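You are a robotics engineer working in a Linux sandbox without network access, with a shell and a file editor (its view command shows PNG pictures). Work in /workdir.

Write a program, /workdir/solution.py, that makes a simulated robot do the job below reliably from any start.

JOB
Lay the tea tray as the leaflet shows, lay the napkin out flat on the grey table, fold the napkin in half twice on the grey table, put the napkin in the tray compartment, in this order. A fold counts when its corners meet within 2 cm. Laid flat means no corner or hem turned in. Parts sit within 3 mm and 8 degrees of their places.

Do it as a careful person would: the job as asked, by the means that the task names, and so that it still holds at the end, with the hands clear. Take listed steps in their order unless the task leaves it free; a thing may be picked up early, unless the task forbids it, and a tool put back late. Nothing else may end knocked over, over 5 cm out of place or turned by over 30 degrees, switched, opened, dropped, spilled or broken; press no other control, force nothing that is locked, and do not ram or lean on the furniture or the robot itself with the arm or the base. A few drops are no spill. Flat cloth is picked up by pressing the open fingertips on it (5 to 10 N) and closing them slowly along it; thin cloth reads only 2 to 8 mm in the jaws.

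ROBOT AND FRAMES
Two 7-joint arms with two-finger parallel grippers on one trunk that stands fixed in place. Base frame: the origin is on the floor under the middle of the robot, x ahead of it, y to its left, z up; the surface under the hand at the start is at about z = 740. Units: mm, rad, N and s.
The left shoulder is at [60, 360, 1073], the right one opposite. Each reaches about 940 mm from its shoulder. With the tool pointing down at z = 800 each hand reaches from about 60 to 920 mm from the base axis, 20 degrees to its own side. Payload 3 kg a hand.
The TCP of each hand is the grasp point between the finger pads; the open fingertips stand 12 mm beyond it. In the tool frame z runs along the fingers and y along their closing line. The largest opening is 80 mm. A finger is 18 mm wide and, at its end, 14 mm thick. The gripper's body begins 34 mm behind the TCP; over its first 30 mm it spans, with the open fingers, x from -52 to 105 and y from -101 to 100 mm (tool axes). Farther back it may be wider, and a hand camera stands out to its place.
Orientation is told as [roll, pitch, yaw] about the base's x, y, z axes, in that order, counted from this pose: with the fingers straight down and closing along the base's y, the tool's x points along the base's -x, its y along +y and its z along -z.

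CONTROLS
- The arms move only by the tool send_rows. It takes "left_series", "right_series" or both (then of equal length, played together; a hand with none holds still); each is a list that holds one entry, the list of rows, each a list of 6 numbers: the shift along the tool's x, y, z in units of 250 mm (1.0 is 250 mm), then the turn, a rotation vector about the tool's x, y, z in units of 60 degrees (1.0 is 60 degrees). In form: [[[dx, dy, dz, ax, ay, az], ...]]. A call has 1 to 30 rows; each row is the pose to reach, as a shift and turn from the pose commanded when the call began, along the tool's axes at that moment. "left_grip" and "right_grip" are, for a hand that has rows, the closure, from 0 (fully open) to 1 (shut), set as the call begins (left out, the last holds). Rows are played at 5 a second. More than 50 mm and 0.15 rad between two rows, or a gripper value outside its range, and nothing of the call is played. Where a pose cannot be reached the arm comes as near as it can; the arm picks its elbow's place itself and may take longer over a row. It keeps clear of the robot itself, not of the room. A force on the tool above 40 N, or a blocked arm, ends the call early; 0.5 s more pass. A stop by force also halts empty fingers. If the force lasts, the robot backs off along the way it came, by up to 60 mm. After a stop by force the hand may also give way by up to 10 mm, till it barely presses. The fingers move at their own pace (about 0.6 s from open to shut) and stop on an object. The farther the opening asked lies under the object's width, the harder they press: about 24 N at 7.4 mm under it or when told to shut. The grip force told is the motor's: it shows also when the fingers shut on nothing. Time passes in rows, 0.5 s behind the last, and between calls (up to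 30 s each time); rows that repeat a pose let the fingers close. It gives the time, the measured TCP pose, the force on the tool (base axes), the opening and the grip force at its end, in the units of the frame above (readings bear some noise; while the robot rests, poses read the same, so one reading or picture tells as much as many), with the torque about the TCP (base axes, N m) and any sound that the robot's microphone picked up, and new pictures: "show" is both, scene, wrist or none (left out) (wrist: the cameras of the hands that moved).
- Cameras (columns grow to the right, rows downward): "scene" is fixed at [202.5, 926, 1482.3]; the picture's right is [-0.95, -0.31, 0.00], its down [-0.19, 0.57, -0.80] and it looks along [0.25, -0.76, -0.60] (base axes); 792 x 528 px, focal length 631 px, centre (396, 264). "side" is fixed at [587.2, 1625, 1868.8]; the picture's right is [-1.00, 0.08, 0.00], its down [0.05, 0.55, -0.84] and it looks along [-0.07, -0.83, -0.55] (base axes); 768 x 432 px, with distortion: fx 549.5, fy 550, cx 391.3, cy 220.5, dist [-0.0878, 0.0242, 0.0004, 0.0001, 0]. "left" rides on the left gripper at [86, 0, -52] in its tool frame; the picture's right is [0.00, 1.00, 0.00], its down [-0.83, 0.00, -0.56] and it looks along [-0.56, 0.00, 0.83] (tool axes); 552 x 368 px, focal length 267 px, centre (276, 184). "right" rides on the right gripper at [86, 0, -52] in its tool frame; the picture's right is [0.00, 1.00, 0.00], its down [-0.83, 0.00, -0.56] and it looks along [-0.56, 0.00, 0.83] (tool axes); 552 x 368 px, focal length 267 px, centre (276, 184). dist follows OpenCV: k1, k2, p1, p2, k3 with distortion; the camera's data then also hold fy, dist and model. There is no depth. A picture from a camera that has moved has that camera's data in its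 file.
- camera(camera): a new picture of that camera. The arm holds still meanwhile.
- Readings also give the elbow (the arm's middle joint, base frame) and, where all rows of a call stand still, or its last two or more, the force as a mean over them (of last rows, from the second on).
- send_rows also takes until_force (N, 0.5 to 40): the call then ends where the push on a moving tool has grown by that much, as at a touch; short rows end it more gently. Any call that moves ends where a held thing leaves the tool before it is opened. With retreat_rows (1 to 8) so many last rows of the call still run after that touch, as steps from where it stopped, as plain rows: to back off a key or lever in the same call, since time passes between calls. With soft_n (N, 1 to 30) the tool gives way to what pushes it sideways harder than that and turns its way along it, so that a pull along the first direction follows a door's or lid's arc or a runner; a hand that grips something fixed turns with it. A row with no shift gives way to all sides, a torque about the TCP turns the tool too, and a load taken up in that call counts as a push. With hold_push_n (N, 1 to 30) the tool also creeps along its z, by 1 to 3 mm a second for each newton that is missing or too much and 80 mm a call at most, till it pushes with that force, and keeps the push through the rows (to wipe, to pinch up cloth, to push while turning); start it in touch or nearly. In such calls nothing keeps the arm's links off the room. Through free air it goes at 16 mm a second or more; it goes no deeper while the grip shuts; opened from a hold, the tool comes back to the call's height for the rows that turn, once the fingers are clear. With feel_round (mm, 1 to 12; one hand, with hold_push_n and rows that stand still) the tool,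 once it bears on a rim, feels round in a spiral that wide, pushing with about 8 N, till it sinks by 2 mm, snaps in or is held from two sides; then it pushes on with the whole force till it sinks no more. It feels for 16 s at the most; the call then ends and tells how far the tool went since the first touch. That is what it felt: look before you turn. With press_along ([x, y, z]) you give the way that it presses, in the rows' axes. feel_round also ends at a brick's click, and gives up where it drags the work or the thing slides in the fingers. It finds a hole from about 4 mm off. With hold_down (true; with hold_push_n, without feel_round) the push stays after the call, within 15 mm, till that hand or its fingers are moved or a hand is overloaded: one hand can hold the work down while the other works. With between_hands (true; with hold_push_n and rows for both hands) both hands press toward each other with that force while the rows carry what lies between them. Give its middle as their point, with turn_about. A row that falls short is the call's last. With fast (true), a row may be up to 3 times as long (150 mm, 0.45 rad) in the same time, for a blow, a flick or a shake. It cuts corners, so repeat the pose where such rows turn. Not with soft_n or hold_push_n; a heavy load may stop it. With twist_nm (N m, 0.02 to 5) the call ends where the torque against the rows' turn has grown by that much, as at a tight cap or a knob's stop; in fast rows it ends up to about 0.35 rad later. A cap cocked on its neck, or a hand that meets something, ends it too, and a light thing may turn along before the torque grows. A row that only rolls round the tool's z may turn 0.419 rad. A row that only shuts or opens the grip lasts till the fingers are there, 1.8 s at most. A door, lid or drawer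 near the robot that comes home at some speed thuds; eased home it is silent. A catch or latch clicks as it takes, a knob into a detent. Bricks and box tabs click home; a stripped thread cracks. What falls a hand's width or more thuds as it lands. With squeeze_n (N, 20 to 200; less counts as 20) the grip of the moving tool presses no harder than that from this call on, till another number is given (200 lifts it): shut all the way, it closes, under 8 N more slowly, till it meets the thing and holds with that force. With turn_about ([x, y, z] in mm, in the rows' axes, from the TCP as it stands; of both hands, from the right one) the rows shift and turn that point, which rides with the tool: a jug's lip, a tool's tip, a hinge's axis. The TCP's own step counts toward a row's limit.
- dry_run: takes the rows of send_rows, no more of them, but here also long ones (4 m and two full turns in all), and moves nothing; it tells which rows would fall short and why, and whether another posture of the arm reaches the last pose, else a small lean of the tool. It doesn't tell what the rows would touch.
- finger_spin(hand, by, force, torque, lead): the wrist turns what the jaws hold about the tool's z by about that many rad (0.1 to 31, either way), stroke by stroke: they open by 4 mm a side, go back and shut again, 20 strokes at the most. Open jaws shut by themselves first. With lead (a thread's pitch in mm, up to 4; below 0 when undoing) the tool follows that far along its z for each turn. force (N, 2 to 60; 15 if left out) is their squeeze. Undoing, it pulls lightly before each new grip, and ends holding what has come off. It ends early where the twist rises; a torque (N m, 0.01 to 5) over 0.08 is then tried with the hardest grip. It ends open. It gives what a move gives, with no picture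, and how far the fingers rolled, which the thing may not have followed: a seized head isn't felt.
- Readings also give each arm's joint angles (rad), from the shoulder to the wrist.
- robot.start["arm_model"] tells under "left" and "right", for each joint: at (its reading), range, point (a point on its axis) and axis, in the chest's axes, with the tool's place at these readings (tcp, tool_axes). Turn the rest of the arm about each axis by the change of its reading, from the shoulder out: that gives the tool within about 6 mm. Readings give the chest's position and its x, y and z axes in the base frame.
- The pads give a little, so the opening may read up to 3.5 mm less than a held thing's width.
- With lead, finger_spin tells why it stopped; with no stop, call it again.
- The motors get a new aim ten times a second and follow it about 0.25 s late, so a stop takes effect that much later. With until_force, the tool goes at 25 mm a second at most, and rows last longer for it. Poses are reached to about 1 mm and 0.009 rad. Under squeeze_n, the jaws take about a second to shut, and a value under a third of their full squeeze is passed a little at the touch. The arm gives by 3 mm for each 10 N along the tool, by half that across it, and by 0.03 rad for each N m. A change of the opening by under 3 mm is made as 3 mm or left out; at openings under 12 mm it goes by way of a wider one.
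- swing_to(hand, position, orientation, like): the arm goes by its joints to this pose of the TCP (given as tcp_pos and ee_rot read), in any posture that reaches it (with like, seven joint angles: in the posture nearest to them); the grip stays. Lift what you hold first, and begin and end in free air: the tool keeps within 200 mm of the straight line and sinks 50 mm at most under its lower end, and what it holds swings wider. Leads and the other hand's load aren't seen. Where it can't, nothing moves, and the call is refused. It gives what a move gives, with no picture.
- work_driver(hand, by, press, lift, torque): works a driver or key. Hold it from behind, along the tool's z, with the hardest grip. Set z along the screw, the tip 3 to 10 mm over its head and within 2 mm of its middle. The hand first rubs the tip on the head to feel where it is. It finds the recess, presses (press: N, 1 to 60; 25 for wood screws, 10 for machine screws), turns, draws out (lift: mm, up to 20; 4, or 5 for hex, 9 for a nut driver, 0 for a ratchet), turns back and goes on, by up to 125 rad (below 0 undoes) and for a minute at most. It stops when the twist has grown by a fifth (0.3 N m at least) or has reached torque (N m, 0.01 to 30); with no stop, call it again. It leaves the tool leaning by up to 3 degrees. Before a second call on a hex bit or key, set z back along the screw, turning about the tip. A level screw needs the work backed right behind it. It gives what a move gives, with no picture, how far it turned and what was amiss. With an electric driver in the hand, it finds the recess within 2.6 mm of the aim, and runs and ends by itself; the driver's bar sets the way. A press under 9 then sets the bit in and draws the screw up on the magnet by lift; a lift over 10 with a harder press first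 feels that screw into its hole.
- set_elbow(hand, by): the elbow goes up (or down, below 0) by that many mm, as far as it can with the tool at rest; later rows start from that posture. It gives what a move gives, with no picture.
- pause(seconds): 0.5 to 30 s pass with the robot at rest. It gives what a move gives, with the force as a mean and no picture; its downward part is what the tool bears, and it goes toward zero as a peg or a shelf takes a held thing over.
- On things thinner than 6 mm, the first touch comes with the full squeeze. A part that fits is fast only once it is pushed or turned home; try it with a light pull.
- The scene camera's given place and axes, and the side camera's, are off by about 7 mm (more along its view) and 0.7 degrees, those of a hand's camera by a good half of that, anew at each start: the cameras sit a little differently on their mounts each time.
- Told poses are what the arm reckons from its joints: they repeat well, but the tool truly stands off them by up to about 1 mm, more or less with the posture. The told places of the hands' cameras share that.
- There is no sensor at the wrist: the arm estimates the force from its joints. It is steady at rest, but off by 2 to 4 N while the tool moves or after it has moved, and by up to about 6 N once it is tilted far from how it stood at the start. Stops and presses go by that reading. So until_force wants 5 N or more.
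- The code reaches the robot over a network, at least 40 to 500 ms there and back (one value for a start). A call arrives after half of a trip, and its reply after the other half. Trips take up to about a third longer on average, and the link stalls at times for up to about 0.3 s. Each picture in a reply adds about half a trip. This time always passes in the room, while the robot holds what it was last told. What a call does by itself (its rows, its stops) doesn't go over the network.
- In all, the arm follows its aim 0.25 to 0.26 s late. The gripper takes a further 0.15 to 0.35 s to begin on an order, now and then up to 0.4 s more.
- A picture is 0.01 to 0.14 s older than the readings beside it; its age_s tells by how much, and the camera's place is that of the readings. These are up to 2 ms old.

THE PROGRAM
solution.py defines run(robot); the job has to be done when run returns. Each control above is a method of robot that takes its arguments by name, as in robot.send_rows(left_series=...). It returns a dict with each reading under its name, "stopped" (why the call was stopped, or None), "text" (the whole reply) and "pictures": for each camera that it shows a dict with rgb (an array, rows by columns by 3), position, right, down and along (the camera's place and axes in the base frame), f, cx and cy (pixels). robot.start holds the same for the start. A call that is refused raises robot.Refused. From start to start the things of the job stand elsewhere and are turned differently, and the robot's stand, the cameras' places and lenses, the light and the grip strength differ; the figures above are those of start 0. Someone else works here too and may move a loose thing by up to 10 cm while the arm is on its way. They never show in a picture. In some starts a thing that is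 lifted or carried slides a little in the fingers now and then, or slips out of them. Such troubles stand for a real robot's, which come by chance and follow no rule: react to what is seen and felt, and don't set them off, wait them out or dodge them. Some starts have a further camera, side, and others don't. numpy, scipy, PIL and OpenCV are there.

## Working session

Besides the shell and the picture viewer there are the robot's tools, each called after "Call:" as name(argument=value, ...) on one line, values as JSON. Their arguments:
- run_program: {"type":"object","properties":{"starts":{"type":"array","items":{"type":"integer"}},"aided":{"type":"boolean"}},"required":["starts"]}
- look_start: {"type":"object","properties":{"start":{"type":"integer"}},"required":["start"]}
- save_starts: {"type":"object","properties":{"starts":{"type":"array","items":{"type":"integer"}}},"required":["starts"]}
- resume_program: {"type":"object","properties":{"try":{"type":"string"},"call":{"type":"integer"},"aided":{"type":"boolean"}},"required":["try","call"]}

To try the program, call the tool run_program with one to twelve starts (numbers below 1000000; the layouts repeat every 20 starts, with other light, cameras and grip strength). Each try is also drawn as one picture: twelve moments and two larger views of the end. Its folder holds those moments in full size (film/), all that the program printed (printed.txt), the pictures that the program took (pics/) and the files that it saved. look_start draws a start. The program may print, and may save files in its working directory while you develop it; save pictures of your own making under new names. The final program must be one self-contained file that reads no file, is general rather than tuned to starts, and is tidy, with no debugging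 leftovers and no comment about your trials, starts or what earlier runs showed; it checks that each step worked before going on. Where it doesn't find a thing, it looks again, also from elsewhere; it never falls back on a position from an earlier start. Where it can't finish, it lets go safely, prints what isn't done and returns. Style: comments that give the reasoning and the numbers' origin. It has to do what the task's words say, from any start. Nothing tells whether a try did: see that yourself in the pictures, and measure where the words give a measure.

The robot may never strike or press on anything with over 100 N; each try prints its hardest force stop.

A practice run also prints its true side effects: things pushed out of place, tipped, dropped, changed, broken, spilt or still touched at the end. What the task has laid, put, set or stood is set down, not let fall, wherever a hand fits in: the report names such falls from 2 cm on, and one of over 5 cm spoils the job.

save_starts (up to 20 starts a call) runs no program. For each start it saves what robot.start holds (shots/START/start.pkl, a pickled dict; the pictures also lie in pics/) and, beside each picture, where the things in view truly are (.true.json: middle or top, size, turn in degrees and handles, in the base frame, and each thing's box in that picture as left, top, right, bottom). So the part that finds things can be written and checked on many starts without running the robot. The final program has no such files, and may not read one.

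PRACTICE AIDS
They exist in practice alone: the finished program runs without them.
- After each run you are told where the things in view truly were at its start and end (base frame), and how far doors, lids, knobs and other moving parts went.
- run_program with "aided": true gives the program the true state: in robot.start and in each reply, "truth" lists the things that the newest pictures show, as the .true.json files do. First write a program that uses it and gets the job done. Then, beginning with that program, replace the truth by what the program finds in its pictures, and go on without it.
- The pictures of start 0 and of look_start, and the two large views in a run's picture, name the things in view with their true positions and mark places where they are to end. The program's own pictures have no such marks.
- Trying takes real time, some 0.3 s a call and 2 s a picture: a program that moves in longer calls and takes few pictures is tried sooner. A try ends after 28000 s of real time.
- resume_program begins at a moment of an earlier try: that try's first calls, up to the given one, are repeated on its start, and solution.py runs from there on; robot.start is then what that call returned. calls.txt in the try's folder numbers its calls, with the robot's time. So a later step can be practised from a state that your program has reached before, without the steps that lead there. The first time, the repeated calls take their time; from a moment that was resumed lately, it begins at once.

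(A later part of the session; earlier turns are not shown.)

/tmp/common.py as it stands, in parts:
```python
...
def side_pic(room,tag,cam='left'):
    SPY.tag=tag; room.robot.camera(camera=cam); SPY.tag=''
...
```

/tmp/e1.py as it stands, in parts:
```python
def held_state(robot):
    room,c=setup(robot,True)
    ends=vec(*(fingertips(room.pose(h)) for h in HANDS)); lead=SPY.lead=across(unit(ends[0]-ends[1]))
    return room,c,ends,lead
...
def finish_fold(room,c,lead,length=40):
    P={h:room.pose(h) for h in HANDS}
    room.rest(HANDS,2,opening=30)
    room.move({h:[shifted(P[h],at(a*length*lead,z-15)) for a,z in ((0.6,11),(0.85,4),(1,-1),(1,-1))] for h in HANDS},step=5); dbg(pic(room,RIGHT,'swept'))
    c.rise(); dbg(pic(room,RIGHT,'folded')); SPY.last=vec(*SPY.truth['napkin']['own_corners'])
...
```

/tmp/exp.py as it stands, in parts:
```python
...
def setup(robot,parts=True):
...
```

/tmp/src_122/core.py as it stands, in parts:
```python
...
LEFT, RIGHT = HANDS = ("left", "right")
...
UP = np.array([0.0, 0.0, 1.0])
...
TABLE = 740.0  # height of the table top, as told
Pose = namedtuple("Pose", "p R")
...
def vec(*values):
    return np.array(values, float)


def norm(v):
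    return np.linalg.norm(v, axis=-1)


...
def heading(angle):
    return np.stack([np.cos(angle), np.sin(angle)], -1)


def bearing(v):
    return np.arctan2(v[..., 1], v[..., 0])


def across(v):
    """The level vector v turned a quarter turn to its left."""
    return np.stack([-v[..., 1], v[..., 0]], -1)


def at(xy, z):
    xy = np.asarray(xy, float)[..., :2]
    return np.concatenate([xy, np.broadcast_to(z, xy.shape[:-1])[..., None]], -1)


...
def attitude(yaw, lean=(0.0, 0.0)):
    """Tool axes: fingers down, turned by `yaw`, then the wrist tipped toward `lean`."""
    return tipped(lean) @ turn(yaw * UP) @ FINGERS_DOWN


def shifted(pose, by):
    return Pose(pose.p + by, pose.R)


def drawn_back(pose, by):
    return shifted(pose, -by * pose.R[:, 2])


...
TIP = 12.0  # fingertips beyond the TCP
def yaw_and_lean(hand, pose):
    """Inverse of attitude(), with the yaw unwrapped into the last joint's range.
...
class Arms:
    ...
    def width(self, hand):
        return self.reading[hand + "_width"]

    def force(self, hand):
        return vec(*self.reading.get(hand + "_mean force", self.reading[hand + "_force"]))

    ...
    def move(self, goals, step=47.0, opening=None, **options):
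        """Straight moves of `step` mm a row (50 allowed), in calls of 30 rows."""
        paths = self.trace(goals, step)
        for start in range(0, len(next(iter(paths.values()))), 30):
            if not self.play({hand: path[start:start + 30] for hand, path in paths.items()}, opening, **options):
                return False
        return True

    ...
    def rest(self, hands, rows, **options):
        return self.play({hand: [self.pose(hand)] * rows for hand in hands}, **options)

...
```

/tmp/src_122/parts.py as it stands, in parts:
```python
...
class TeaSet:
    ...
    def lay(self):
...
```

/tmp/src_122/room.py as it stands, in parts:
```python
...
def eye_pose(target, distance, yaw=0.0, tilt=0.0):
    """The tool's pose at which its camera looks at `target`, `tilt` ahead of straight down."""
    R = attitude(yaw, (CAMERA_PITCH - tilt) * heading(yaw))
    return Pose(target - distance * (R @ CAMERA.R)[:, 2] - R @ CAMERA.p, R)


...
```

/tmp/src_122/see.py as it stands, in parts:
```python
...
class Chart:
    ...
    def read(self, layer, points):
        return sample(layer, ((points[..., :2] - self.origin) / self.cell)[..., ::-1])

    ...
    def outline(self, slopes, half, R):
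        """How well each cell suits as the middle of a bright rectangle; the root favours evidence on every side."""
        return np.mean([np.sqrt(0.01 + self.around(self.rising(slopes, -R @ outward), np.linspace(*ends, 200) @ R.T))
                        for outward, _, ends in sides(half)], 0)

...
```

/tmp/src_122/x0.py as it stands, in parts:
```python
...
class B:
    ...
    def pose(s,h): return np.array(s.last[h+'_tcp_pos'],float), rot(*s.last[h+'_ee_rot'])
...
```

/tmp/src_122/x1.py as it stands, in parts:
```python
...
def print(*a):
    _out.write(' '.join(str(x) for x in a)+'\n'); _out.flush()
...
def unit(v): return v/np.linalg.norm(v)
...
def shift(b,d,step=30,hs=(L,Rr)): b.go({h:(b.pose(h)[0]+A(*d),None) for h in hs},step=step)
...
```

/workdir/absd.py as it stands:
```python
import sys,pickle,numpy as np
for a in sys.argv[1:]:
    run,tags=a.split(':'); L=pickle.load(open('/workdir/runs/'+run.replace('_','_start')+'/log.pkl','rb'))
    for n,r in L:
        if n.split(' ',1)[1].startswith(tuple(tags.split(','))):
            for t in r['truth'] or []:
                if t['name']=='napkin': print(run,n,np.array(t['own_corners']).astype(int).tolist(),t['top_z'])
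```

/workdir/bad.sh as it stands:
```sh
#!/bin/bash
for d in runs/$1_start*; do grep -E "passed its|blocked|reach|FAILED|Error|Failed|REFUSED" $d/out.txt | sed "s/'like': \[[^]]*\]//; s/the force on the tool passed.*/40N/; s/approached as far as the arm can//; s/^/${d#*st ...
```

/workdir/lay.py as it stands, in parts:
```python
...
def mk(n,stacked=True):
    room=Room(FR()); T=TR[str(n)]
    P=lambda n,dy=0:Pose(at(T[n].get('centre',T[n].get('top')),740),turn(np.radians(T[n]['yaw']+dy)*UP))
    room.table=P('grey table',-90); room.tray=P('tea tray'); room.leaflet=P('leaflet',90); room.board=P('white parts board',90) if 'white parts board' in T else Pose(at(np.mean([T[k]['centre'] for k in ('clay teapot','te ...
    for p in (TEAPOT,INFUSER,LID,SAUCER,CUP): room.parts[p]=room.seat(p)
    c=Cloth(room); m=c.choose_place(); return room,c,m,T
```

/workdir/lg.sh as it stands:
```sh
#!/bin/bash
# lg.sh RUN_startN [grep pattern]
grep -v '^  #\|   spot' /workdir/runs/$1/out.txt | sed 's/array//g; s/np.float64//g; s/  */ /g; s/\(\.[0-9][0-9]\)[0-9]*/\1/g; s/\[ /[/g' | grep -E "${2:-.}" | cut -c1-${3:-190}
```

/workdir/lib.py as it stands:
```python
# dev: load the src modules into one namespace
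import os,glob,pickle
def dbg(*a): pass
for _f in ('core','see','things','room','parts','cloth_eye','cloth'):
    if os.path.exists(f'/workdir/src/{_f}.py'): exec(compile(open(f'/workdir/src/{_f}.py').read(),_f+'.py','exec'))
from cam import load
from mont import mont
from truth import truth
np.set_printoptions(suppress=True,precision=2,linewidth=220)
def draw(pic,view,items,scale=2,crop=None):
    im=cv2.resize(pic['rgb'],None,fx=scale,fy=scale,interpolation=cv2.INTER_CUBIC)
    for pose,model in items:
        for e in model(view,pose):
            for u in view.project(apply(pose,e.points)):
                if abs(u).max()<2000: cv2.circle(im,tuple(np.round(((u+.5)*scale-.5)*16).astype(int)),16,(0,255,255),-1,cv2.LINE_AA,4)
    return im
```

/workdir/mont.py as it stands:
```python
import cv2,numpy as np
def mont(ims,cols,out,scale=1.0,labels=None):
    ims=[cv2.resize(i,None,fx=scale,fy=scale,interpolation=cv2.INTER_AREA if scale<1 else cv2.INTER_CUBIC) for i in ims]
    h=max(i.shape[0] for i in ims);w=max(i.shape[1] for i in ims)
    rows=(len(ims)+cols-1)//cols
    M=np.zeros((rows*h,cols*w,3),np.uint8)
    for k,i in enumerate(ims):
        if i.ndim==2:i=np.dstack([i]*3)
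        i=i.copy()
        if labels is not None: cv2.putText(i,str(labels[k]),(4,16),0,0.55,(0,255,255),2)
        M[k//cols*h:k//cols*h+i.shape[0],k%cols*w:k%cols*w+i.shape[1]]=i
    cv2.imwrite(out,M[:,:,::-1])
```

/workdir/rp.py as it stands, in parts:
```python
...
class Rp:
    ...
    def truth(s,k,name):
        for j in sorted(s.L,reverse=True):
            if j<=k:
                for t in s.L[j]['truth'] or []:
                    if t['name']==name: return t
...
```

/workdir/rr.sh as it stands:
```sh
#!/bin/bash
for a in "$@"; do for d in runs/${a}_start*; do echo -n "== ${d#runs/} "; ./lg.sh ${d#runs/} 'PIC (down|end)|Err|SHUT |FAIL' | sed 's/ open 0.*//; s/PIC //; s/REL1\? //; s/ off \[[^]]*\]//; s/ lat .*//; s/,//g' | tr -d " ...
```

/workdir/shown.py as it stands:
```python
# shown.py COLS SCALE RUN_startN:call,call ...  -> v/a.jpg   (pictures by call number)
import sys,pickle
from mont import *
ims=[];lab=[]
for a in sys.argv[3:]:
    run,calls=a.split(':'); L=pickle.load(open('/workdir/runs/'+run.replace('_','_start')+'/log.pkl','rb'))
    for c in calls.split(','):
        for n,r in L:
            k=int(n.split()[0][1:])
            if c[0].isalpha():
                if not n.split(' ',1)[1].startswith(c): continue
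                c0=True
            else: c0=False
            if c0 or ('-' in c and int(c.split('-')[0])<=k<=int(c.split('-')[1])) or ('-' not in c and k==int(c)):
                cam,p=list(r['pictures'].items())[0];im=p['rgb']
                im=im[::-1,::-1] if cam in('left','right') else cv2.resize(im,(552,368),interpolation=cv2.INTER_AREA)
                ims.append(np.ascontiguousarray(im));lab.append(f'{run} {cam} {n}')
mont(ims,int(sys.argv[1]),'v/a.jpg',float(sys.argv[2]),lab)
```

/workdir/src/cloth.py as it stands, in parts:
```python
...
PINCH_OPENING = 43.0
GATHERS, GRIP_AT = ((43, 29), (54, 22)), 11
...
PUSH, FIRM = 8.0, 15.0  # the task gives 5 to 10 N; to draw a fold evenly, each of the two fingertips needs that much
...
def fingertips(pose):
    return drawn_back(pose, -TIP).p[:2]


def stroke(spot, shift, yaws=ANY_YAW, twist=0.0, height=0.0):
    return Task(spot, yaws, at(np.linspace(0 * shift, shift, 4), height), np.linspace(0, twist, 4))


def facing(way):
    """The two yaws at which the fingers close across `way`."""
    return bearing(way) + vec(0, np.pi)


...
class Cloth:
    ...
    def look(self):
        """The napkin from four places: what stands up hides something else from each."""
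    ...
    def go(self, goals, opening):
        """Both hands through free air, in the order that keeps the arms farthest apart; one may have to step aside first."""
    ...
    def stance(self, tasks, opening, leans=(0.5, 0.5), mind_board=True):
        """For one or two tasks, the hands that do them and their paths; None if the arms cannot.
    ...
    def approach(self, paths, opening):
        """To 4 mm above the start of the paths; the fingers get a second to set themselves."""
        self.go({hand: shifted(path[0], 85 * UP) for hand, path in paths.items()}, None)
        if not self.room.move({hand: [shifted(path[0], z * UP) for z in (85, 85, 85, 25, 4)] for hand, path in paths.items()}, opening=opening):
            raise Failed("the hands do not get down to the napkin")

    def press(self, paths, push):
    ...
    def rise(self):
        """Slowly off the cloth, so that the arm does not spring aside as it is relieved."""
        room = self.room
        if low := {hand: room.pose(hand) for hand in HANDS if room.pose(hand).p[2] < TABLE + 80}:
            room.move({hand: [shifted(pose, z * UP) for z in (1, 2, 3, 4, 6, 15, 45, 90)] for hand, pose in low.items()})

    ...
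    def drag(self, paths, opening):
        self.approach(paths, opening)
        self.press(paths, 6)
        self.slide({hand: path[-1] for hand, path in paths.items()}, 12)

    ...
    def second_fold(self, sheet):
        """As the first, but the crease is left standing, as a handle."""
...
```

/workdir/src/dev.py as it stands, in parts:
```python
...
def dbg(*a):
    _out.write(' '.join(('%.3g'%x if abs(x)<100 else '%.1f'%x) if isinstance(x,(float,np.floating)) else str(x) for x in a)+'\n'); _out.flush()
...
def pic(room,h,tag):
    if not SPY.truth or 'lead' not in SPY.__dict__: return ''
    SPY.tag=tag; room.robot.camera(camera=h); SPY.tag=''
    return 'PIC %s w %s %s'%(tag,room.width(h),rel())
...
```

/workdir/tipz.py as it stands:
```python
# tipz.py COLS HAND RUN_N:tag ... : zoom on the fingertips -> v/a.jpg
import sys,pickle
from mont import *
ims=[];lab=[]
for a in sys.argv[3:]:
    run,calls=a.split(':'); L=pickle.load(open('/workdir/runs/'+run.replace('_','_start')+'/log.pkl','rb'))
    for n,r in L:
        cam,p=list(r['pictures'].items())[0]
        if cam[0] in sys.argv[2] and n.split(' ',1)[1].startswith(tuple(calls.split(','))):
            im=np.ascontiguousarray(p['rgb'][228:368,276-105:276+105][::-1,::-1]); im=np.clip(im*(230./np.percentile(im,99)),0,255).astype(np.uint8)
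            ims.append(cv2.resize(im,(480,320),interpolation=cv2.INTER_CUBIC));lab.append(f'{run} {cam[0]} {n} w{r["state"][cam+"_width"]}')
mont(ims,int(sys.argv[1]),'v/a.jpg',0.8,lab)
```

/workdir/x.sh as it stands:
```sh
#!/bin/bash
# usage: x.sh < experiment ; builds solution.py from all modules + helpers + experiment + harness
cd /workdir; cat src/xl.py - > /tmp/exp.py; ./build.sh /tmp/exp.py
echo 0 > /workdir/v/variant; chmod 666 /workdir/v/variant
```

```bash
cd /workdir; cat >> /tmp/common.py <<'E'
def knock(room,c,lead,two,ks=(0,6,12,18)):
    s=c.look(); side=across(lead); C=SPY.last[:,:2]
    hem=(C@side).min()-6; b=s.outline@side; a=s.outline@lead
    spine=a[abs(b-hem+8)<6].max(initial=a.max()-20)+2; tail=(C@lead).min()
    dbg('hem',hem,spine,tail)
    p=lambda a,b:a*lead+b*side
    paths=c.stance([stroke(p(spine+14.5+8,hem-8),-8*lead,facing(side))]*two+[stroke(p(tail-14.5-8,hem),8*lead,facing(side))],0)
    c.approach(paths,0); *stop,push=paths
    room.move({push:shifted(paths[push][0],-3*UP)},step=1); room.rest([push],3); f=room.force(push)[2]; z=room.pose(push).p[2]; dbg('touch',z,f)
    room.shift([push],max(f-1,0)*0.3*UP); room.rest([push],3); dbg('touch',room.pose(push).p[2],room.force(push)[2])
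    for h in stop: room.move({h:paths[h][-1]},step=2)
    for k in ks:
        room.move({push:Pose(at(paths[push][-1].p[:2]+k*lead,room.pose(push).p[2]),paths[push][0].R)},step=2); dbg(pic(room,push,'push'),[pic(room,h,'stop')[:0] for h in stop])
    room.move({push:shifted(room.pose(push),at(-20*lead,2))},step=4); dbg(pic(room,push,'off'))
    c.rise(); dbg(pic(room,push,'end'))
E
cat /tmp/common.py - > /tmp/e1.py <<'E'
def run(robot):
    room,c,ends,lead=held_state(robot)
    room.rest(HANDS,3,opening=60); c.rise()
    m=ends.mean(0)-60*lead
    paths=c.stance([stroke(m,vec(0,20),twist=-1.2)],80); c.drag(paths,80); c.rise()
    lead=SPY.lead=heading(bearing(lead)-1.2)
    knock(room,c,lead,True)
E
./x.sh < /tmp/e1.py && python3 mock.py 123_4 183 | tail -3; grep -v '^  #' /tmp/m_start4/out.txt | cut -c1-300 | tail -3
```

```text
2130 solution.py
AttributeError: 'NoneType' object has no attribute 'items'


                                                               ^^^^^^^^^^^
AttributeError: 'NoneType' object has no attribute 'items'
```

```bash
cd /workdir; cat lay.py | head -30; python3 - <<'E'
exec(open('/workdir/lay.py').read())
room,c=mk(4)[:2]
for tw in (0,-0.3,-0.5,-0.7,-0.9,-1.2,-1.57):
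    lead=heading(np.pi+tw); side=across(lead); m=vec(520,80)-80*side
    P=c.stance([stroke(m+95*lead,-8*lead,facing(side)),stroke(m-95*lead,8*lead,facing(side))],0)
    Q=c.stance([stroke(m+90*lead,-8*lead,facing(lead)),stroke(m-90*lead,8*lead,facing(lead))],0)
    print(tw,*[X and {h:round(float(norm(yaw_and_lean(h,q[0])[1])),2) for h,q in X.items()} for X in (P,Q)])
E
```

```text
exec(open('/workdir/lib.py').read())
import json
TR=json.load(open('/workdir/truth.json'))
class FR:
    start={}
def mk(n,stacked=True):
    room=Room(FR()); T=TR[str(n)]
    P=lambda n,dy=0:Pose(at(T[n].get('centre',T[n].get('top')),740),turn(np.radians(T[n]['yaw']+dy)*UP))
    room.table=P('grey table',-90); room.tray=P('tea tray'); room.leaflet=P('leaflet',90); room.board=P('white parts board',90) if 'white parts board' in T else Pose(at(np.mean([T[k]['centre'] for k in ('clay teapot','tea infuser','teapot lid','cup saucer','tea cup')],0),740),np.eye(3))
    for p in (TEAPOT,INFUSER,LID,SAUCER,CUP): room.parts[p]=room.seat(p)
    c=Cloth(room); m=c.choose_place(); return room,c,m,T
0 None {'right': 0.28, 'left': 0.5}
-0.3 None {'left': 0.36, 'right': 0.13}
-0.5 None {'left': 0.13, 'right': 0.28}
-0.7 None {'left': 0.13, 'right': 0.28}
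-0.9 None {'left': 0.28, 'right': 0.0}
-1.2 None {'left': 0.13, 'right': 0.13}
-1.57 None {'left': 0.13, 'right': 0.13}
```

```bash
cd /workdir; sed -i 's/spine+14.5+8/spine+9+8/; s/tail-14.5-8/tail-9-8/; s/facing(side))/facing(lead))/g' /tmp/common.py
cat /tmp/common.py - > /tmp/e1.py <<'E'
def run(robot):
    room,c,ends,lead=held_state(robot)
    room.rest(HANDS,3,opening=60); c.rise()
    m=ends.mean(0)-60*lead
    paths=c.stance([stroke(m,vec(0,20),twist=-1.2)],80); c.drag(paths,80); c.rise()
    lead=SPY.lead=heading(bearing(lead)-1.2)
    knock(room,c,lead,True)
E
sed -i 's/8\*lead,facing(lead))\],0)/8*lead,facing(lead))],0,(0.5,0))/' /tmp/e1.py /tmp/common.py
./x.sh < /tmp/e1.py && python3 mock.py 123_4 183 | tail -3; grep -v '^  #' /tmp/m_start4/out.txt | cut -c1-300 | tail -3
```

```text
2130 solution.py
calls 31 time 5 ok
PIC push w 2 REL back [-4, -1, 6, -1] side [-11, 3, 2, 6] max 17 top 756 open 0.27 ['']
PIC off w 2 REL back [-3, -1, 6, -2] side [-12, 3, 3, 6] max 18 top 762 open 0.26
PIC end w 2 REL back [-3, 0, 5, -1] side [-12, 3, 3, 6] max 18 top 753 open 0.26
```

Call:
resume_program(try="123_start4", call=182, aided=true)

```text
start 4: the program ran to its end; ended at 433 s after 46 calls; force stops 1, the hardest at 40 N; side effects: none; picture: runs/126_start4/film.png
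truly, at the start (base frame, mm): tea tray middle [487.0, -267.0, 752.0], turned -155.0 degrees; clay teapot middle [574.0, 445.0, 779.0], turned -70.0 degrees; tea infuser middle [434.0, 510.0, 773.0], turned -89.0 degrees; teapot lid middle [435.0, 426.0, 763.0], turned -89.0 degrees; cup saucer middle [319.0, 388.0, 756.0], turned 29.0 degrees; tea cup middle [351.0, 514.0, 769.0], turned -89.0 degrees; napkin middle [508.0, 66.0, 761.0], its own corners [[414.0, 42.0, 741.0], [453.0, 141.0, 741.0], [524.0, 125.0, 743.0], [541.0, -47.0, 741.0]], 28% lying open; grey table top [585.0, 58.0, 740.0], turned 90.0 degrees; tray compartment top [464.0, -217.0, 748.0], turned -155.0 degrees; leaflet middle [809.0, 93.0, 873.0], turned -90.0 degrees
truly, at the end (base frame, mm): tea tray middle [487.0, -267.0, 752.0], turned -155.0 degrees; clay teapot middle [574.0, 445.0, 779.0], turned -70.0 degrees; tea infuser middle [434.0, 510.0, 773.0], turned -89.0 degrees; teapot lid middle [435.0, 426.0, 763.0], turned -89.0 degrees; cup saucer middle [319.0, 388.0, 756.0], turned 29.0 degrees; tea cup middle [351.0, 514.0, 769.0], turned -89.0 degrees; napkin middle [520.0, 93.0, 743.0], its own corners [[486.0, -5.0, 741.0], [474.0, -4.0, 742.0], [468.0, -9.0, 747.0], [469.0, 2.0, 741.0]], 26% lying open; grey table top [585.0, 58.0, 740.0], turned 90.0 degrees; leaflet middle [809.0, 93.0, 873.0], turned -90.0 degrees; white parts board middle [449.0, 469.0, 744.0], turned -89.0 degrees
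```

```bash
cd /workdir; ./lg.sh 126_start4 '^PIC|^REL|Err|FAIL|touch' | sed 's/ open 0.*//'; python3 absd.py 126_4:push,off; python3 shown.py 4 0.6 126_4:push,stop,off,end
```

```text
REL back [13, -2, 1, -12] side [-9, -1, 7, 3] max 28 top 760
touch 752.8 5.22
touch 752.9 3.11
PIC push w 0.0 REL back [12, -2, 1, -12] side [-9, -1, 7, 3] max 26 top 760
PIC push w 0.0 REL back [9, -1, 2, -10] side [-9, 0, 7, 3] max 23 top 760
PIC push w 0.0 REL back [4, 0, 3, -7] side [-10, 0, 7, 3] max 19 top 760
PIC push w 0.0 REL back [3, 0, 3, -6] side [-10, 0, 8, 2] max 19 top 760
PIC off w 0.0 REL back [5, 0, 2, -7] side [-11, 0, 8, 3] max 19 top 760
PIC end w 0.0 REL back [5, 0, 2, -7] side [-11, 0, 8, 3] max 19 top 759
126_4 #32 push [[489, -17, 741], [477, -7, 742], [471, -12, 747], [470, 1, 741]] 760.0
126_4 #35 push [[488, -13, 741], [476, -6, 742], [471, -12, 747], [470, 1, 741]] 760.0
126_4 #38 push [[486, -5, 741], [475, -5, 742], [469, -10, 747], [470, 1, 741]] 760.0
126_4 #41 push [[484, -1, 741], [473, -2, 743], [467, -7, 747], [469, 3, 741]] 760.0
126_4 #44 off [[486, -5, 741], [474, -4, 742], [468, -9, 747], [469, 2, 741]] 760.0
```

View /workdir/v/a.jpg

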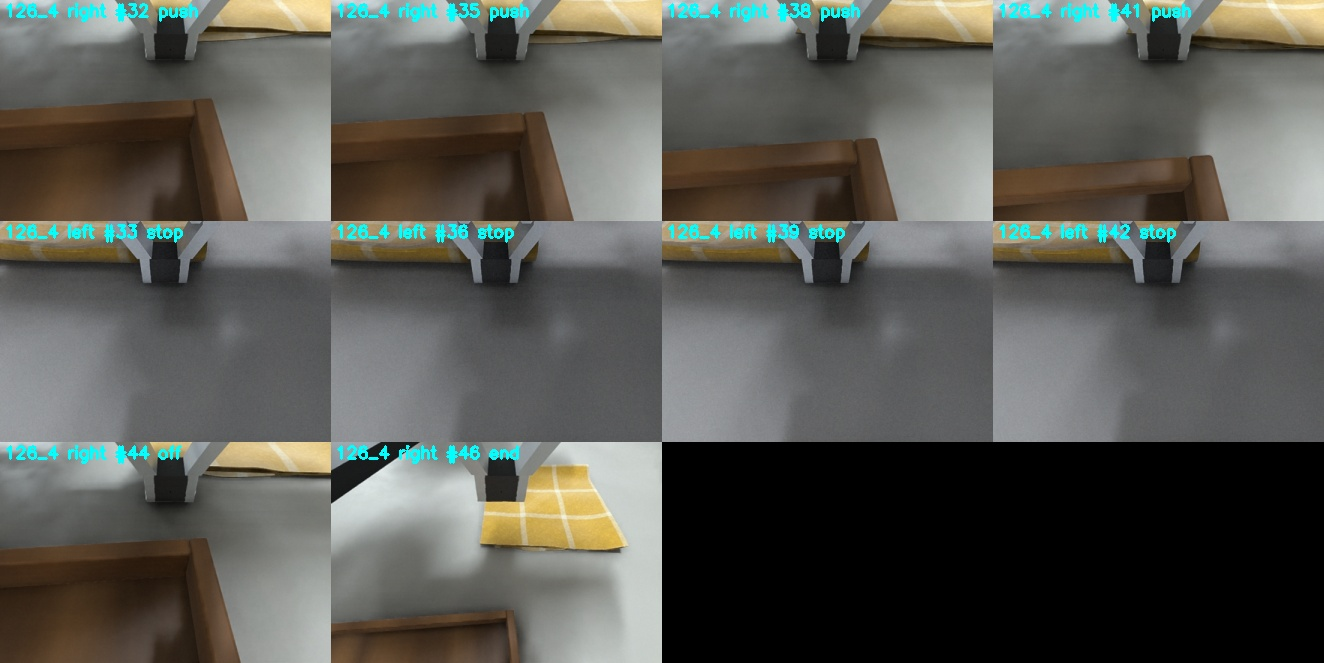

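```bash
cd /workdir
cat >> /tmp/common.py <<'E'
def corners(): return vec(*SPY.truth['napkin']['own_corners'])[:,:2]
def knock1(room,c,way,inward,beyond=8,inset=4):
    C=corners(); p=lambda a,b:a*way+b*inward
    a0,a1=(C@way).min(),(C@way).max(); b=(C@inward).max()+inset
    paths=c.stance([stroke(p(a0-17,b),(a1-a0+8+beyond)*way,facing(way))],0,(0,0)); [(h,path)]=paths.items()
    c.approach(paths,0)
    room.move({h:shifted(path[0],-3*UP)},step=1); room.rest([h],3); f=room.force(h)[2]
    room.shift([h],max(f-1,0)*0.3*UP)
    room.move({h:Pose(at(path[-1].p,room.pose(h).p[2]),path[0].R)},step=2); dbg(h,f,pic(room,h,'push'))
    room.move({h:[shifted(room.pose(h),at(-15*way,2)),shifted(room.pose(h),at(-15*way,70))]},step=8); dbg(pic(room,h,'off'))
E
cat /tmp/common.py - > /tmp/e1.py <<'E'
def run(robot):
    room,c,ends,lead=held_state(robot); side=across(lead)
    finish_fold(room,c,lead)
    for a,b in ((lead,side),(side,lead),(lead,side)): knock1(room,c,a,b)
E
./x.sh < /tmp/e1.py && python3 mock.py 123_4 183 | tail -3
```

```text
2137 solution.py
calls 28 time 3 ok
```

Call:
resume_program(try="123_start4", call=182, aided=true)

```text
start 4: the program ran to its end; ended at 434 s after 36 calls; force stops 0; side effects: none; picture: runs/127_start4/film.png
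truly, at the start (base frame, mm): tea tray middle [487.0, -267.0, 752.0], turned -155.0 degrees; clay teapot middle [574.0, 445.0, 779.0], turned -70.0 degrees; tea infuser middle [434.0, 510.0, 773.0], turned -89.0 degrees; teapot lid middle [435.0, 426.0, 763.0], turned -89.0 degrees; cup saucer middle [319.0, 388.0, 756.0], turned 29.0 degrees; tea cup middle [351.0, 514.0, 769.0], turned -89.0 degrees; napkin middle [508.0, 66.0, 761.0], its own corners [[414.0, 42.0, 741.0], [453.0, 141.0, 741.0], [524.0, 125.0, 743.0], [541.0, -47.0, 741.0]], 28% lying open; grey table top [585.0, 58.0, 740.0], turned 90.0 degrees; tray compartment top [464.0, -217.0, 748.0], turned -155.0 degrees; leaflet middle [809.0, 93.0, 873.0], turned -90.0 degrees
truly, at the end (base frame, mm): tea tray middle [487.0, -267.0, 752.0], turned -155.0 degrees; clay teapot middle [574.0, 445.0, 779.0], turned -70.0 degrees; tea infuser middle [434.0, 510.0, 773.0], turned -89.0 degrees; teapot lid middle [435.0, 426.0, 763.0], turned -89.0 degrees; cup saucer middle [319.0, 388.0, 756.0], turned 29.0 degrees; tea cup middle [351.0, 514.0, 769.0], turned -89.0 degrees; napkin middle [506.0, 39.0, 743.0], its own corners [[600.0, -27.0, 741.0], [576.0, -40.0, 741.0], [577.0, -47.0, 742.0], [575.0, -37.0, 741.0]], 27% lying open; grey table top [585.0, 58.0, 740.0], turned 90.0 degrees; leaflet middle [809.0, 93.0, 873.0], turned -90.0 degrees; white parts board middle [449.0, 469.0, 744.0], turned -89.0 degrees
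```

```bash
cd /workdir; ./lg.sh 127_start4 'PIC|^REL|Err|FAIL|touch' | sed 's/ open 0.*//'; python3 absd.py 127_4:folded,push,off; python3 shown.py 4 0.6 127_4:folded,push,off
```

```text
PIC swept w 29.5 REL back [17, -6, -5, -6] side [-11, 2, 9, 0] max 30 top 753
PIC folded w 29.5 REL back [17, -6, -5, -6] side [-11, 2, 8, 0] max 29 top 753
right 4.18 PIC push w 0.0 REL back [24, -8, -10, -7] side [-10, 1, 8, 0] max 39 top 762
PIC off w 0.0 REL back [19, -6, -5, -7] side [-11, 3, 9, 0] max 31 top 753
right 14.1 PIC push w 0.0 REL back [18, -6, -5, -8] side [-10, 2, 9, 0] max 30 top 753
PIC off w 0.0 REL back [18, -6, -5, -8] side [-11, 2, 9, 0] max 30 top 753
right 3.77 PIC push w 0.0 REL back [26, -8, -11, -6] side [-9, 2, 6, 0] max 40 top 760
PIC off w 0.0 REL back [18, -6, -5, -7] side [-11, 2, 9, -1] max 30 top 753
127_4 #5 folded [[602, -4, 741], [579, -17, 742], [580, -23, 746], [579, -15, 741]] 753.0
127_4 #16 push [[600, -5, 741], [568, -16, 741], [566, -23, 745], [569, -15, 740]] 762.0
127_4 #18 off [[601, -4, 741], [576, -17, 741], [577, -23, 742], [575, -14, 741]] 753.0
127_4 #25 push [[600, -39, 741], [576, -51, 741], [577, -58, 742], [574, -49, 740]] 753.0
127_4 #27 off [[601, -26, 741], [577, -39, 741], [578, -46, 742], [575, -37, 741]] 753.0
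127_4 #34 push [[597, -28, 741], [563, -39, 741], [560, -43, 741], [565, -37, 740]] 760.0
127_4 #36 off [[600, -27, 741], [576, -40, 741], [577, -47, 742], [575, -37, 741]] 753.0
```

View /workdir/v/a.jpg

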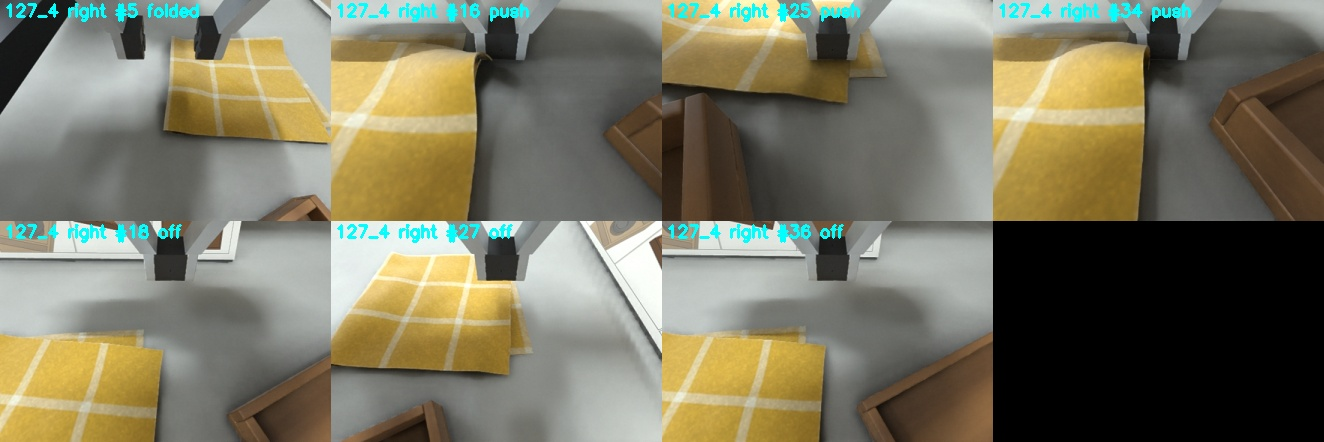

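```bash
cd /workdir; sed -i 's/    room.shift(\[h\],max(f-1,0)\*0.3\*UP)/    room.shift([h],(f-5)*0.3*UP)/' /tmp/common.py
cat /tmp/common.py - > /tmp/e1.py <<'E'
def run(robot):
    room,c,ends,lead=held_state(robot); side=-across(lead)
    finish_fold(room,c,lead)
    for a,b in ((lead,side),(side,lead),(lead,side)): knock1(room,c,a,b,4)
E
./x.sh < /tmp/e1.py && python3 mock.py 123_4 183 | tail -3
```

```text
2137 solution.py
calls 34 time 3 ok
```

Call:
resume_program(try="123_start4", call=182, aided=true)

```text
start 4: the program ran to its end; ended at 435 s after 39 calls; force stops 1, the hardest at 40 N; side effects: te napkin is still touched; picture: runs/128_start4/film.png
truly, at the start (base frame, mm): tea tray middle [487.0, -267.0, 752.0], turned -155.0 degrees; clay teapot middle [574.0, 445.0, 779.0], turned -70.0 degrees; tea infuser middle [434.0, 510.0, 773.0], turned -89.0 degrees; teapot lid middle [435.0, 426.0, 763.0], turned -89.0 degrees; cup saucer middle [319.0, 388.0, 756.0], turned 29.0 degrees; tea cup middle [351.0, 514.0, 769.0], turned -89.0 degrees; napkin middle [508.0, 66.0, 761.0], its own corners [[414.0, 42.0, 741.0], [453.0, 141.0, 741.0], [524.0, 125.0, 743.0], [541.0, -47.0, 741.0]], 28% lying open; grey table top [585.0, 58.0, 740.0], turned 90.0 degrees; tray compartment top [464.0, -217.0, 748.0], turned -155.0 degrees; leaflet middle [809.0, 93.0, 873.0], turned -90.0 degrees
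truly, at the end (base frame, mm): tea tray middle [487.0, -267.0, 752.0], turned -155.0 degrees; clay teapot middle [574.0, 445.0, 779.0], turned -70.0 degrees; tea infuser middle [434.0, 510.0, 773.0], turned -89.0 degrees; teapot lid middle [435.0, 426.0, 763.0], turned -89.0 degrees; cup saucer middle [319.0, 388.0, 756.0], turned 29.0 degrees; tea cup middle [351.0, 514.0, 769.0], turned -89.0 degrees; napkin middle [502.0, 74.0, 743.0], its own corners [[580.0, 13.0, 741.0], [575.0, 0.0, 750.0], [578.0, -6.0, 753.0], [576.0, 0.0, 741.0]], 27% lying open; grey table top [585.0, 58.0, 740.0], turned 90.0 degrees; tray compartment top [464.0, -217.0, 748.0], turned -155.0 degrees; leaflet middle [809.0, 93.0, 873.0], turned -90.0 degrees
```

```bash
cd /workdir; ./lg.sh 128_start4 'PIC|^REL|Err|FAIL|touch' | sed 's/ open 0.*//'; python3 absd.py 128_4:folded,push,off; python3 shown.py 3 0.6 128_4:push,off
```

```text
PIC swept w 29.5 REL back [17, -6, -5, -7] side [-11, 2, 8, 0] max 30 top 753
PIC folded w 29.5 REL back [17, -6, -4, -6] side [-11, 2, 8, 0] max 29 top 753
left 5.4 PIC push w 0.0 REL back [0, -1, 0, 1] side [-10, 2, 8, 0] max 24 top 757
PIC off w 0.0 REL back [13, -5, -3, -6] side [-11, 2, 9, 1] max 27 top 753
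left 5.19 PIC push w 0.0 REL back [14, -6, -3, -6] side [-10, 3, 3, 3] max 24 top 753
PIC off w 0.0 REL back [13, -5, -3, -6] side [-12, 2, 7, 2] max 26 top 753
left 5.72 PIC push w 0.0 REL back [0, -1, 1, 1] side [-11, 3, 7, 1] max 23 top 756
PIC off w 0.0 REL back [3, -2, 1, -1] side [-11, 2, 8, 2] max 23 top 754
128_4 #5 folded [[601, -4, 741], [578, -17, 742], [580, -23, 746], [578, -15, 741]] 753.0
128_4 #16 push [[574, -4, 741], [573, -16, 752], [574, -23, 756], [575, -15, 741]] 757.0
128_4 #18 off [[595, -4, 741], [577, -17, 745], [579, -24, 748], [576, -16, 741]] 753.0
128_4 #28 push [[596, 15, 741], [576, 2, 744], [579, 2, 748], [576, 2, 741]] 753.0
128_4 #30 off [[596, 14, 741], [578, 0, 744], [580, -5, 747], [577, 0, 741]] 753.0
128_4 #37 push [[573, 14, 741], [572, 0, 750], [574, -5, 754], [574, 1, 741]] 756.0
128_4 #39 off [[580, 13, 741], [575, 0, 750], [578, -6, 753], [576, 0, 741]] 754.0
```

View /workdir/v/a.jpg

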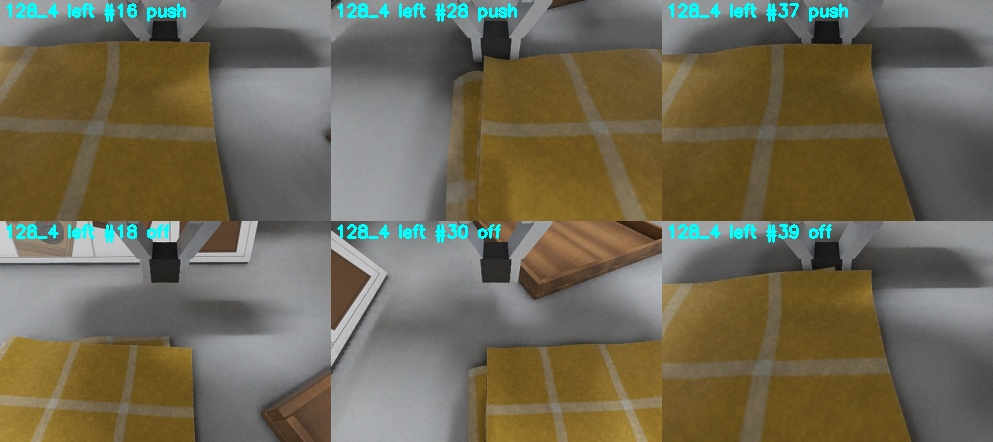

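```bash
cd /workdir
grep -B12 '^FOLD 2' runs/123_start4/out.txt | cut -c1-90
cat > /tmp/e2.py <<'E'
def pinch_double(self, paths):
    room = self.room; SPY.lead=across(unit(fingertips(paths[LEFT][0])-fingertips(paths[RIGHT][0])))
    def note(tag):
        pic(room,RIGHT,tag); dbg('STAGE',tag,room.width(RIGHT),((corners()-fingertips(room.pose(RIGHT)))@SPY.lead).round())
    self.approach(paths, PINCH_OPENING); note('s0')
    for wide, narrow in GATHERS:
        room.rest(paths, 3, opening=wide)
        self.press(paths, FIRM); note('sp')
        room.rest(paths, 2, opening=narrow, hold_push_n=FIRM); note('sg')
        room.move({hand: [shifted(room.pose(hand), z * UP) for z in (2, 4, 6, 9, 14)] for hand in paths})
    room.move({hand: [shifted(path[0], GRIP_AT * UP)] * 2 for hand, path in paths.items()}); note('su')
    room.rest(paths, 4, opening=0); note('sc')
Cloth.pinch_double=pinch_double
def run(robot):
    global GATHERS
    GATHERS=((43,29),(64,30))
    room,c=setup(robot,True)
    c.second_fold(c.look())
E
cat /tmp/common.py /tmp/e2.py | ./x.sh && python3 mock.py 123_4 147 | tail -3
```

```text
  #150 send_rows {'right_grip': 0.0}  R[318.1,110.4,890.2][0.0,-0.13,0.5] w79.6 F[0.2,0.8,
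  #151 swing_to {'hand': 'right', 'like': [np.float64(0.6819330654186732), 0.3, 0.0, 2.0, 
  #152 swing_to {'hand': 'left', 'like': [np.float64(0.18400313331236395), 0.3, 0.0, 2.0, 
  #153 camera {'camera': 'left'}    rt372 
  #154 camera {'camera': 'right'}    rt373 
  #155 send_rows   L[603.9,291.0,1019.2][0.0,0.57,0.01] w79.6 F[0.1,-0.4,2.1] R[603.7,-59.
  #156 camera {'camera': 'left'}    rt376 
  #157 camera {'camera': 'right'}    rt377 
SEE 7 call 157 spread 0.526 [([605, 236], 1.0), ([329, 70], 1.0), ([409, -64], 1.0), ([689
NAP [[401, -65, 742], [680, 100, 741], [689, 99, 744], [407, -67, 742]] 0.52 751.0 [324.1 
REL1 [5, -4] [5, -7]

FOLD 2 lean [np.float64(0.36), np.float64(0.0)] 20 len 136
2151 solution.py
calls 23 time 4 ok
```

Call:
resume_program(try="123_start4", call=152, aided=true)

```text
start 4: the program ran to its end; ended at 368 s after 40 calls; force stops 0; side effects: none; picture: runs/129_start4/film.png
truly, at the start (base frame, mm): tea tray middle [487.0, -267.0, 752.0], turned -155.0 degrees; clay teapot middle [574.0, 445.0, 779.0], turned -70.0 degrees; tea infuser middle [434.0, 510.0, 773.0], turned -89.0 degrees; teapot lid middle [435.0, 426.0, 763.0], turned -89.0 degrees; cup saucer middle [319.0, 388.0, 756.0], turned 29.0 degrees; tea cup middle [351.0, 514.0, 769.0], turned -89.0 degrees; napkin middle [508.0, 66.0, 761.0], its own corners [[414.0, 42.0, 741.0], [453.0, 141.0, 741.0], [524.0, 125.0, 743.0], [541.0, -47.0, 741.0]], 28% lying open; grey table top [585.0, 58.0, 740.0], turned 90.0 degrees; tray compartment top [464.0, -217.0, 748.0], turned -155.0 degrees; leaflet middle [809.0, 93.0, 873.0], turned -90.0 degrees
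truly, at the end (base frame, mm): tea tray middle [487.0, -267.0, 752.0], turned -155.0 degrees; clay teapot middle [574.0, 445.0, 779.0], turned -70.0 degrees; tea infuser middle [434.0, 510.0, 773.0], turned -89.0 degrees; teapot lid middle [435.0, 426.0, 763.0], turned -89.0 degrees; cup saucer middle [319.0, 388.0, 756.0], turned 29.0 degrees; tea cup middle [351.0, 514.0, 769.0], turned -89.0 degrees; napkin middle [518.0, 64.0, 743.0], its own corners [[595.0, -14.0, 741.0], [595.0, -10.0, 742.0], [595.0, -19.0, 746.0], [585.0, -19.0, 741.0]], 26% lying open; grey table top [585.0, 58.0, 740.0], turned 90.0 degrees; tray compartment top [464.0, -217.0, 748.0], turned -155.0 degrees; white parts board middle [449.0, 469.0, 744.0], turned -89.0 degrees; leaflet middle [809.0, 93.0, 873.0], turned -90.0 degrees
```

```bash
cd /workdir; ./lg.sh 129_start4 '^PIC|^STAGE|Err|FAIL' | sed 's/ open 0.*//'; python3 tipz.py 4 r 129_4:s0,sp,sg,su,sc,lift
```

```text
STAGE s0 42.5 [166. -158. -165. 162.]
STAGE sp 42.5 [168. -157. -163. 163.]
STAGE sg 28.8 [160. -152. -158. 155.]
STAGE sp 63.7 [162. -152. -158. 158.]
STAGE sg 30.2 [144. -136. -141. 141.]
STAGE su 30.2 [144. -138. -144. 140.]
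STAGE sc 2.9 [134. -130. -134. 135.]
PIC lift w 2.9 REL1 [1, -1] [3, 7]
PIC hang w 2.9 HANG [168, 166, 161, 160]
PIC down w 2.9 REL back [2, 2, 3, -8] side [-1, -5, 4, 3] max 13 top 777
PIC open w 59.8 REL back [3, 3, 2, -8] side [-1, -5, 4, 3] max 13 top 761
```

View /workdir/v/a.jpg

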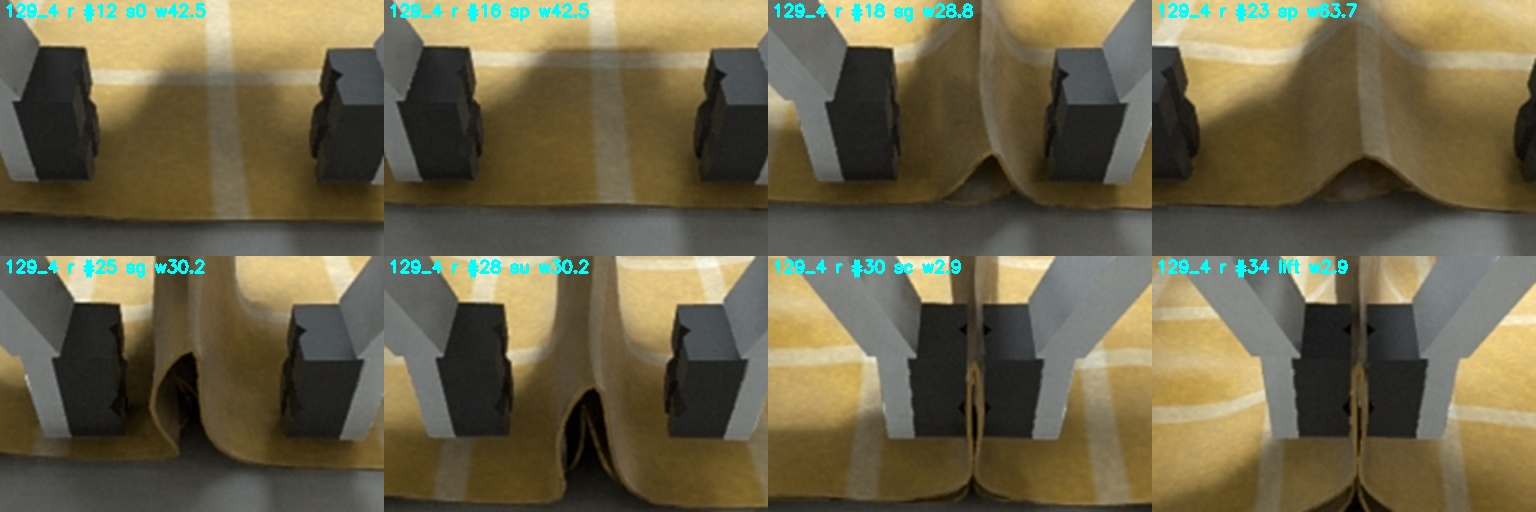

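```bash
cd /workdir
grep -B3 -A2 '^PIC down' runs/129_start4/out.txt | cut -c1-190; tail -4 runs/129_start4/calls.txt | cut -c1-100
cat > /tmp/e3.py <<'E'
def run(robot):
    room,c,ends,lead=held_state(robot); side=-across(lead)
    room.rest([LEFT],3,opening=30); room.shift([LEFT],90*UP); room.go(LEFT,eye_pose(vec(520,60,800),400,yaw=-1.2,tilt=0.7),opening=80)
    P=room.pose(RIGHT); yaw=yaw_and_lean(RIGHT,P)[0]; tip=at(ends[1],TABLE); pitch=0.7
    def pose(p,yaw,pitch): return drawn_back(Pose(p,attitude(yaw,pitch*heading(yaw))),TIP)
    def both(tag): dbg(pic(room,RIGHT,tag)); side_pic(room,tag)
    diag=unit(side-lead)
    room.move({RIGHT:[pose(tip+at(10*diag,60),yaw+0.3,0.3),pose(tip+at(40*diag,130),yaw+0.6,pitch)]},step=12); both('half')
    room.move({RIGHT:pose(tip+at(90*diag,240),yaw+0.78,pitch)},step=15); both('hang')
    room.move({RIGHT:[pose(tip+at(a*diag,z),yaw+0.78,pitch) for a,z in ((230,235),(120,150),(40,70))]},step=15); both('land')
    room.move({RIGHT:[pose(tip+at(a*diag,z),yaw+0.78,pitch) for a,z in ((0,22),)]},step=15); both('down')
    room.rest([RIGHT],3,opening=40); room.shift([RIGHT],100*UP); both('end')
E
cat /tmp/common.py /tmp/e3.py | ./x.sh && python3 mock.py 123_4 183 | tail -3
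```

```text
  #37 send_rows   L[463.7,137.7,771.6][0.0,-0.36,-1.57] w2.5 F[0.1,-1.6,1.3] R[463.7,-2.0,769.7][-0.0,0.0,1.57] w2.9 F[-0.1,0.8,1.6] t364.3   rt109 
None
  #38 camera {'camera': 'right'}    rt110 
PIC down w 2.9 REL back [2, 2, 3, -8] side [-1, -5, 4, 3] max 13 top 777 open 0.23
  #39 send_rows {'right_grip': 0.25, 'left_grip': 0.25}  L[463.6,137.5,771.5][0.0,-0.36,-1.57] w59.8 F[-0.04,-1.42,1.19] R[463.6,-2.2,768.8][-0.0,0.0,1.57] w59.8 F[-0.28,0.14,0.13] t367.0   
  #40 camera {'camera': 'right'}    rt116 
188 364.3 s send_rows
189 364.6 s camera
190 367.0 s send_rows
191 367.3 s camera
2145 solution.py
calls 10 time 3 ok
```

Call:
resume_program(try="129_start4", call=188, aided=true)

```text
start 4: the program ran to its end; ended at 390 s after 20 calls; force stops 0; side effects: none; picture: runs/130_start4/film.png
truly, at the start (base frame, mm): tea tray middle [487.0, -267.0, 752.0], turned -155.0 degrees; clay teapot middle [574.0, 445.0, 779.0], turned -70.0 degrees; tea infuser middle [434.0, 510.0, 773.0], turned -89.0 degrees; teapot lid middle [435.0, 426.0, 763.0], turned -89.0 degrees; cup saucer middle [319.0, 388.0, 756.0], turned 29.0 degrees; tea cup middle [351.0, 514.0, 769.0], turned -89.0 degrees; napkin middle [508.0, 66.0, 761.0], its own corners [[414.0, 42.0, 741.0], [453.0, 141.0, 741.0], [524.0, 125.0, 743.0], [541.0, -47.0, 741.0]], 28% lying open; grey table top [585.0, 58.0, 740.0], turned 90.0 degrees; tray compartment top [464.0, -217.0, 748.0], turned -155.0 degrees; leaflet middle [809.0, 93.0, 873.0], turned -90.0 degrees
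truly, at the end (base frame, mm): tea tray middle [487.0, -267.0, 752.0], turned -155.0 degrees; clay teapot middle [574.0, 445.0, 779.0], turned -70.0 degrees; tea infuser middle [434.0, 510.0, 773.0], turned -89.0 degrees; teapot lid middle [435.0, 426.0, 763.0], turned -89.0 degrees; cup saucer middle [319.0, 388.0, 756.0], turned 29.0 degrees; tea cup middle [351.0, 514.0, 769.0], turned -89.0 degrees; napkin middle [499.0, 42.0, 743.0], its own corners [[589.0, -24.0, 741.0], [583.0, -25.0, 743.0], [584.0, -33.0, 746.0], [570.0, -34.0, 741.0]], 26% lying open; grey table top [585.0, 58.0, 740.0], turned 90.0 degrees; tray compartment top [464.0, -217.0, 748.0], turned -155.0 degrees; leaflet middle [809.0, 93.0, 873.0], turned -90.0 degrees; white parts board middle [449.0, 469.0, 744.0], turned -89.0 degrees
```

```bash
cd /workdir; ./lg.sh 130_start4 '^PIC|^STAGE|Err|FAIL' | sed 's/ open 0.*//'; ./bad.sh 130; python3 shown.py 6 0.55 130_4:half,hang,land,down,end
```

```text
PIC half w 2.5 REL back [6, 2, 4, -13] side [-4, -4, 3, 5] max 21 top 870
PIC hang w 2.5 HANG [130, 123, 115, 126]
PIC land w 2.5 HANG [130, 124, 115, 126]
PIC down w 2.5 REL back [8, 2, 2, -11] side [-5, -4, 4, 5] max 21 top 782
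PIC end w 39.6 REL back [7, 1, 3, -11] side [-5, -4, 4, 5] max 21 top 760
4:  #5 send_rows   R[482.9,26.3,859.7][-0.03,0.59,2.08] w2.5 F[0.6,-0.7,2.2] t376.9  {'right hand out of reach, ': 'row 10 (row 10: the arm would meet the other arm; short by 9.0 mm and 0.052 rad)'} rt45 
4:  #8 send_rows   R[483.0,26.1,860.8][-0.03,0.59,2.08] w2.5 F[0.9,-0.6,1.9] t379.0  {'right hand out of reach, ': 'row 1 (row 1: the arm would meet the other arm; short by 13.0 mm and 0.017 rad)'} rt52 
4:  #11 send_rows   R[482.9,26.1,860.7][-0.03,0.59,2.08] w2.5 F[0.7,-0.5,1.9] t381.0  {'right hand out of reach, ': 'row 1 (row 1: the arm would meet the other arm; short by 15.0 mm and 0.017 rad)'} rt59 
```

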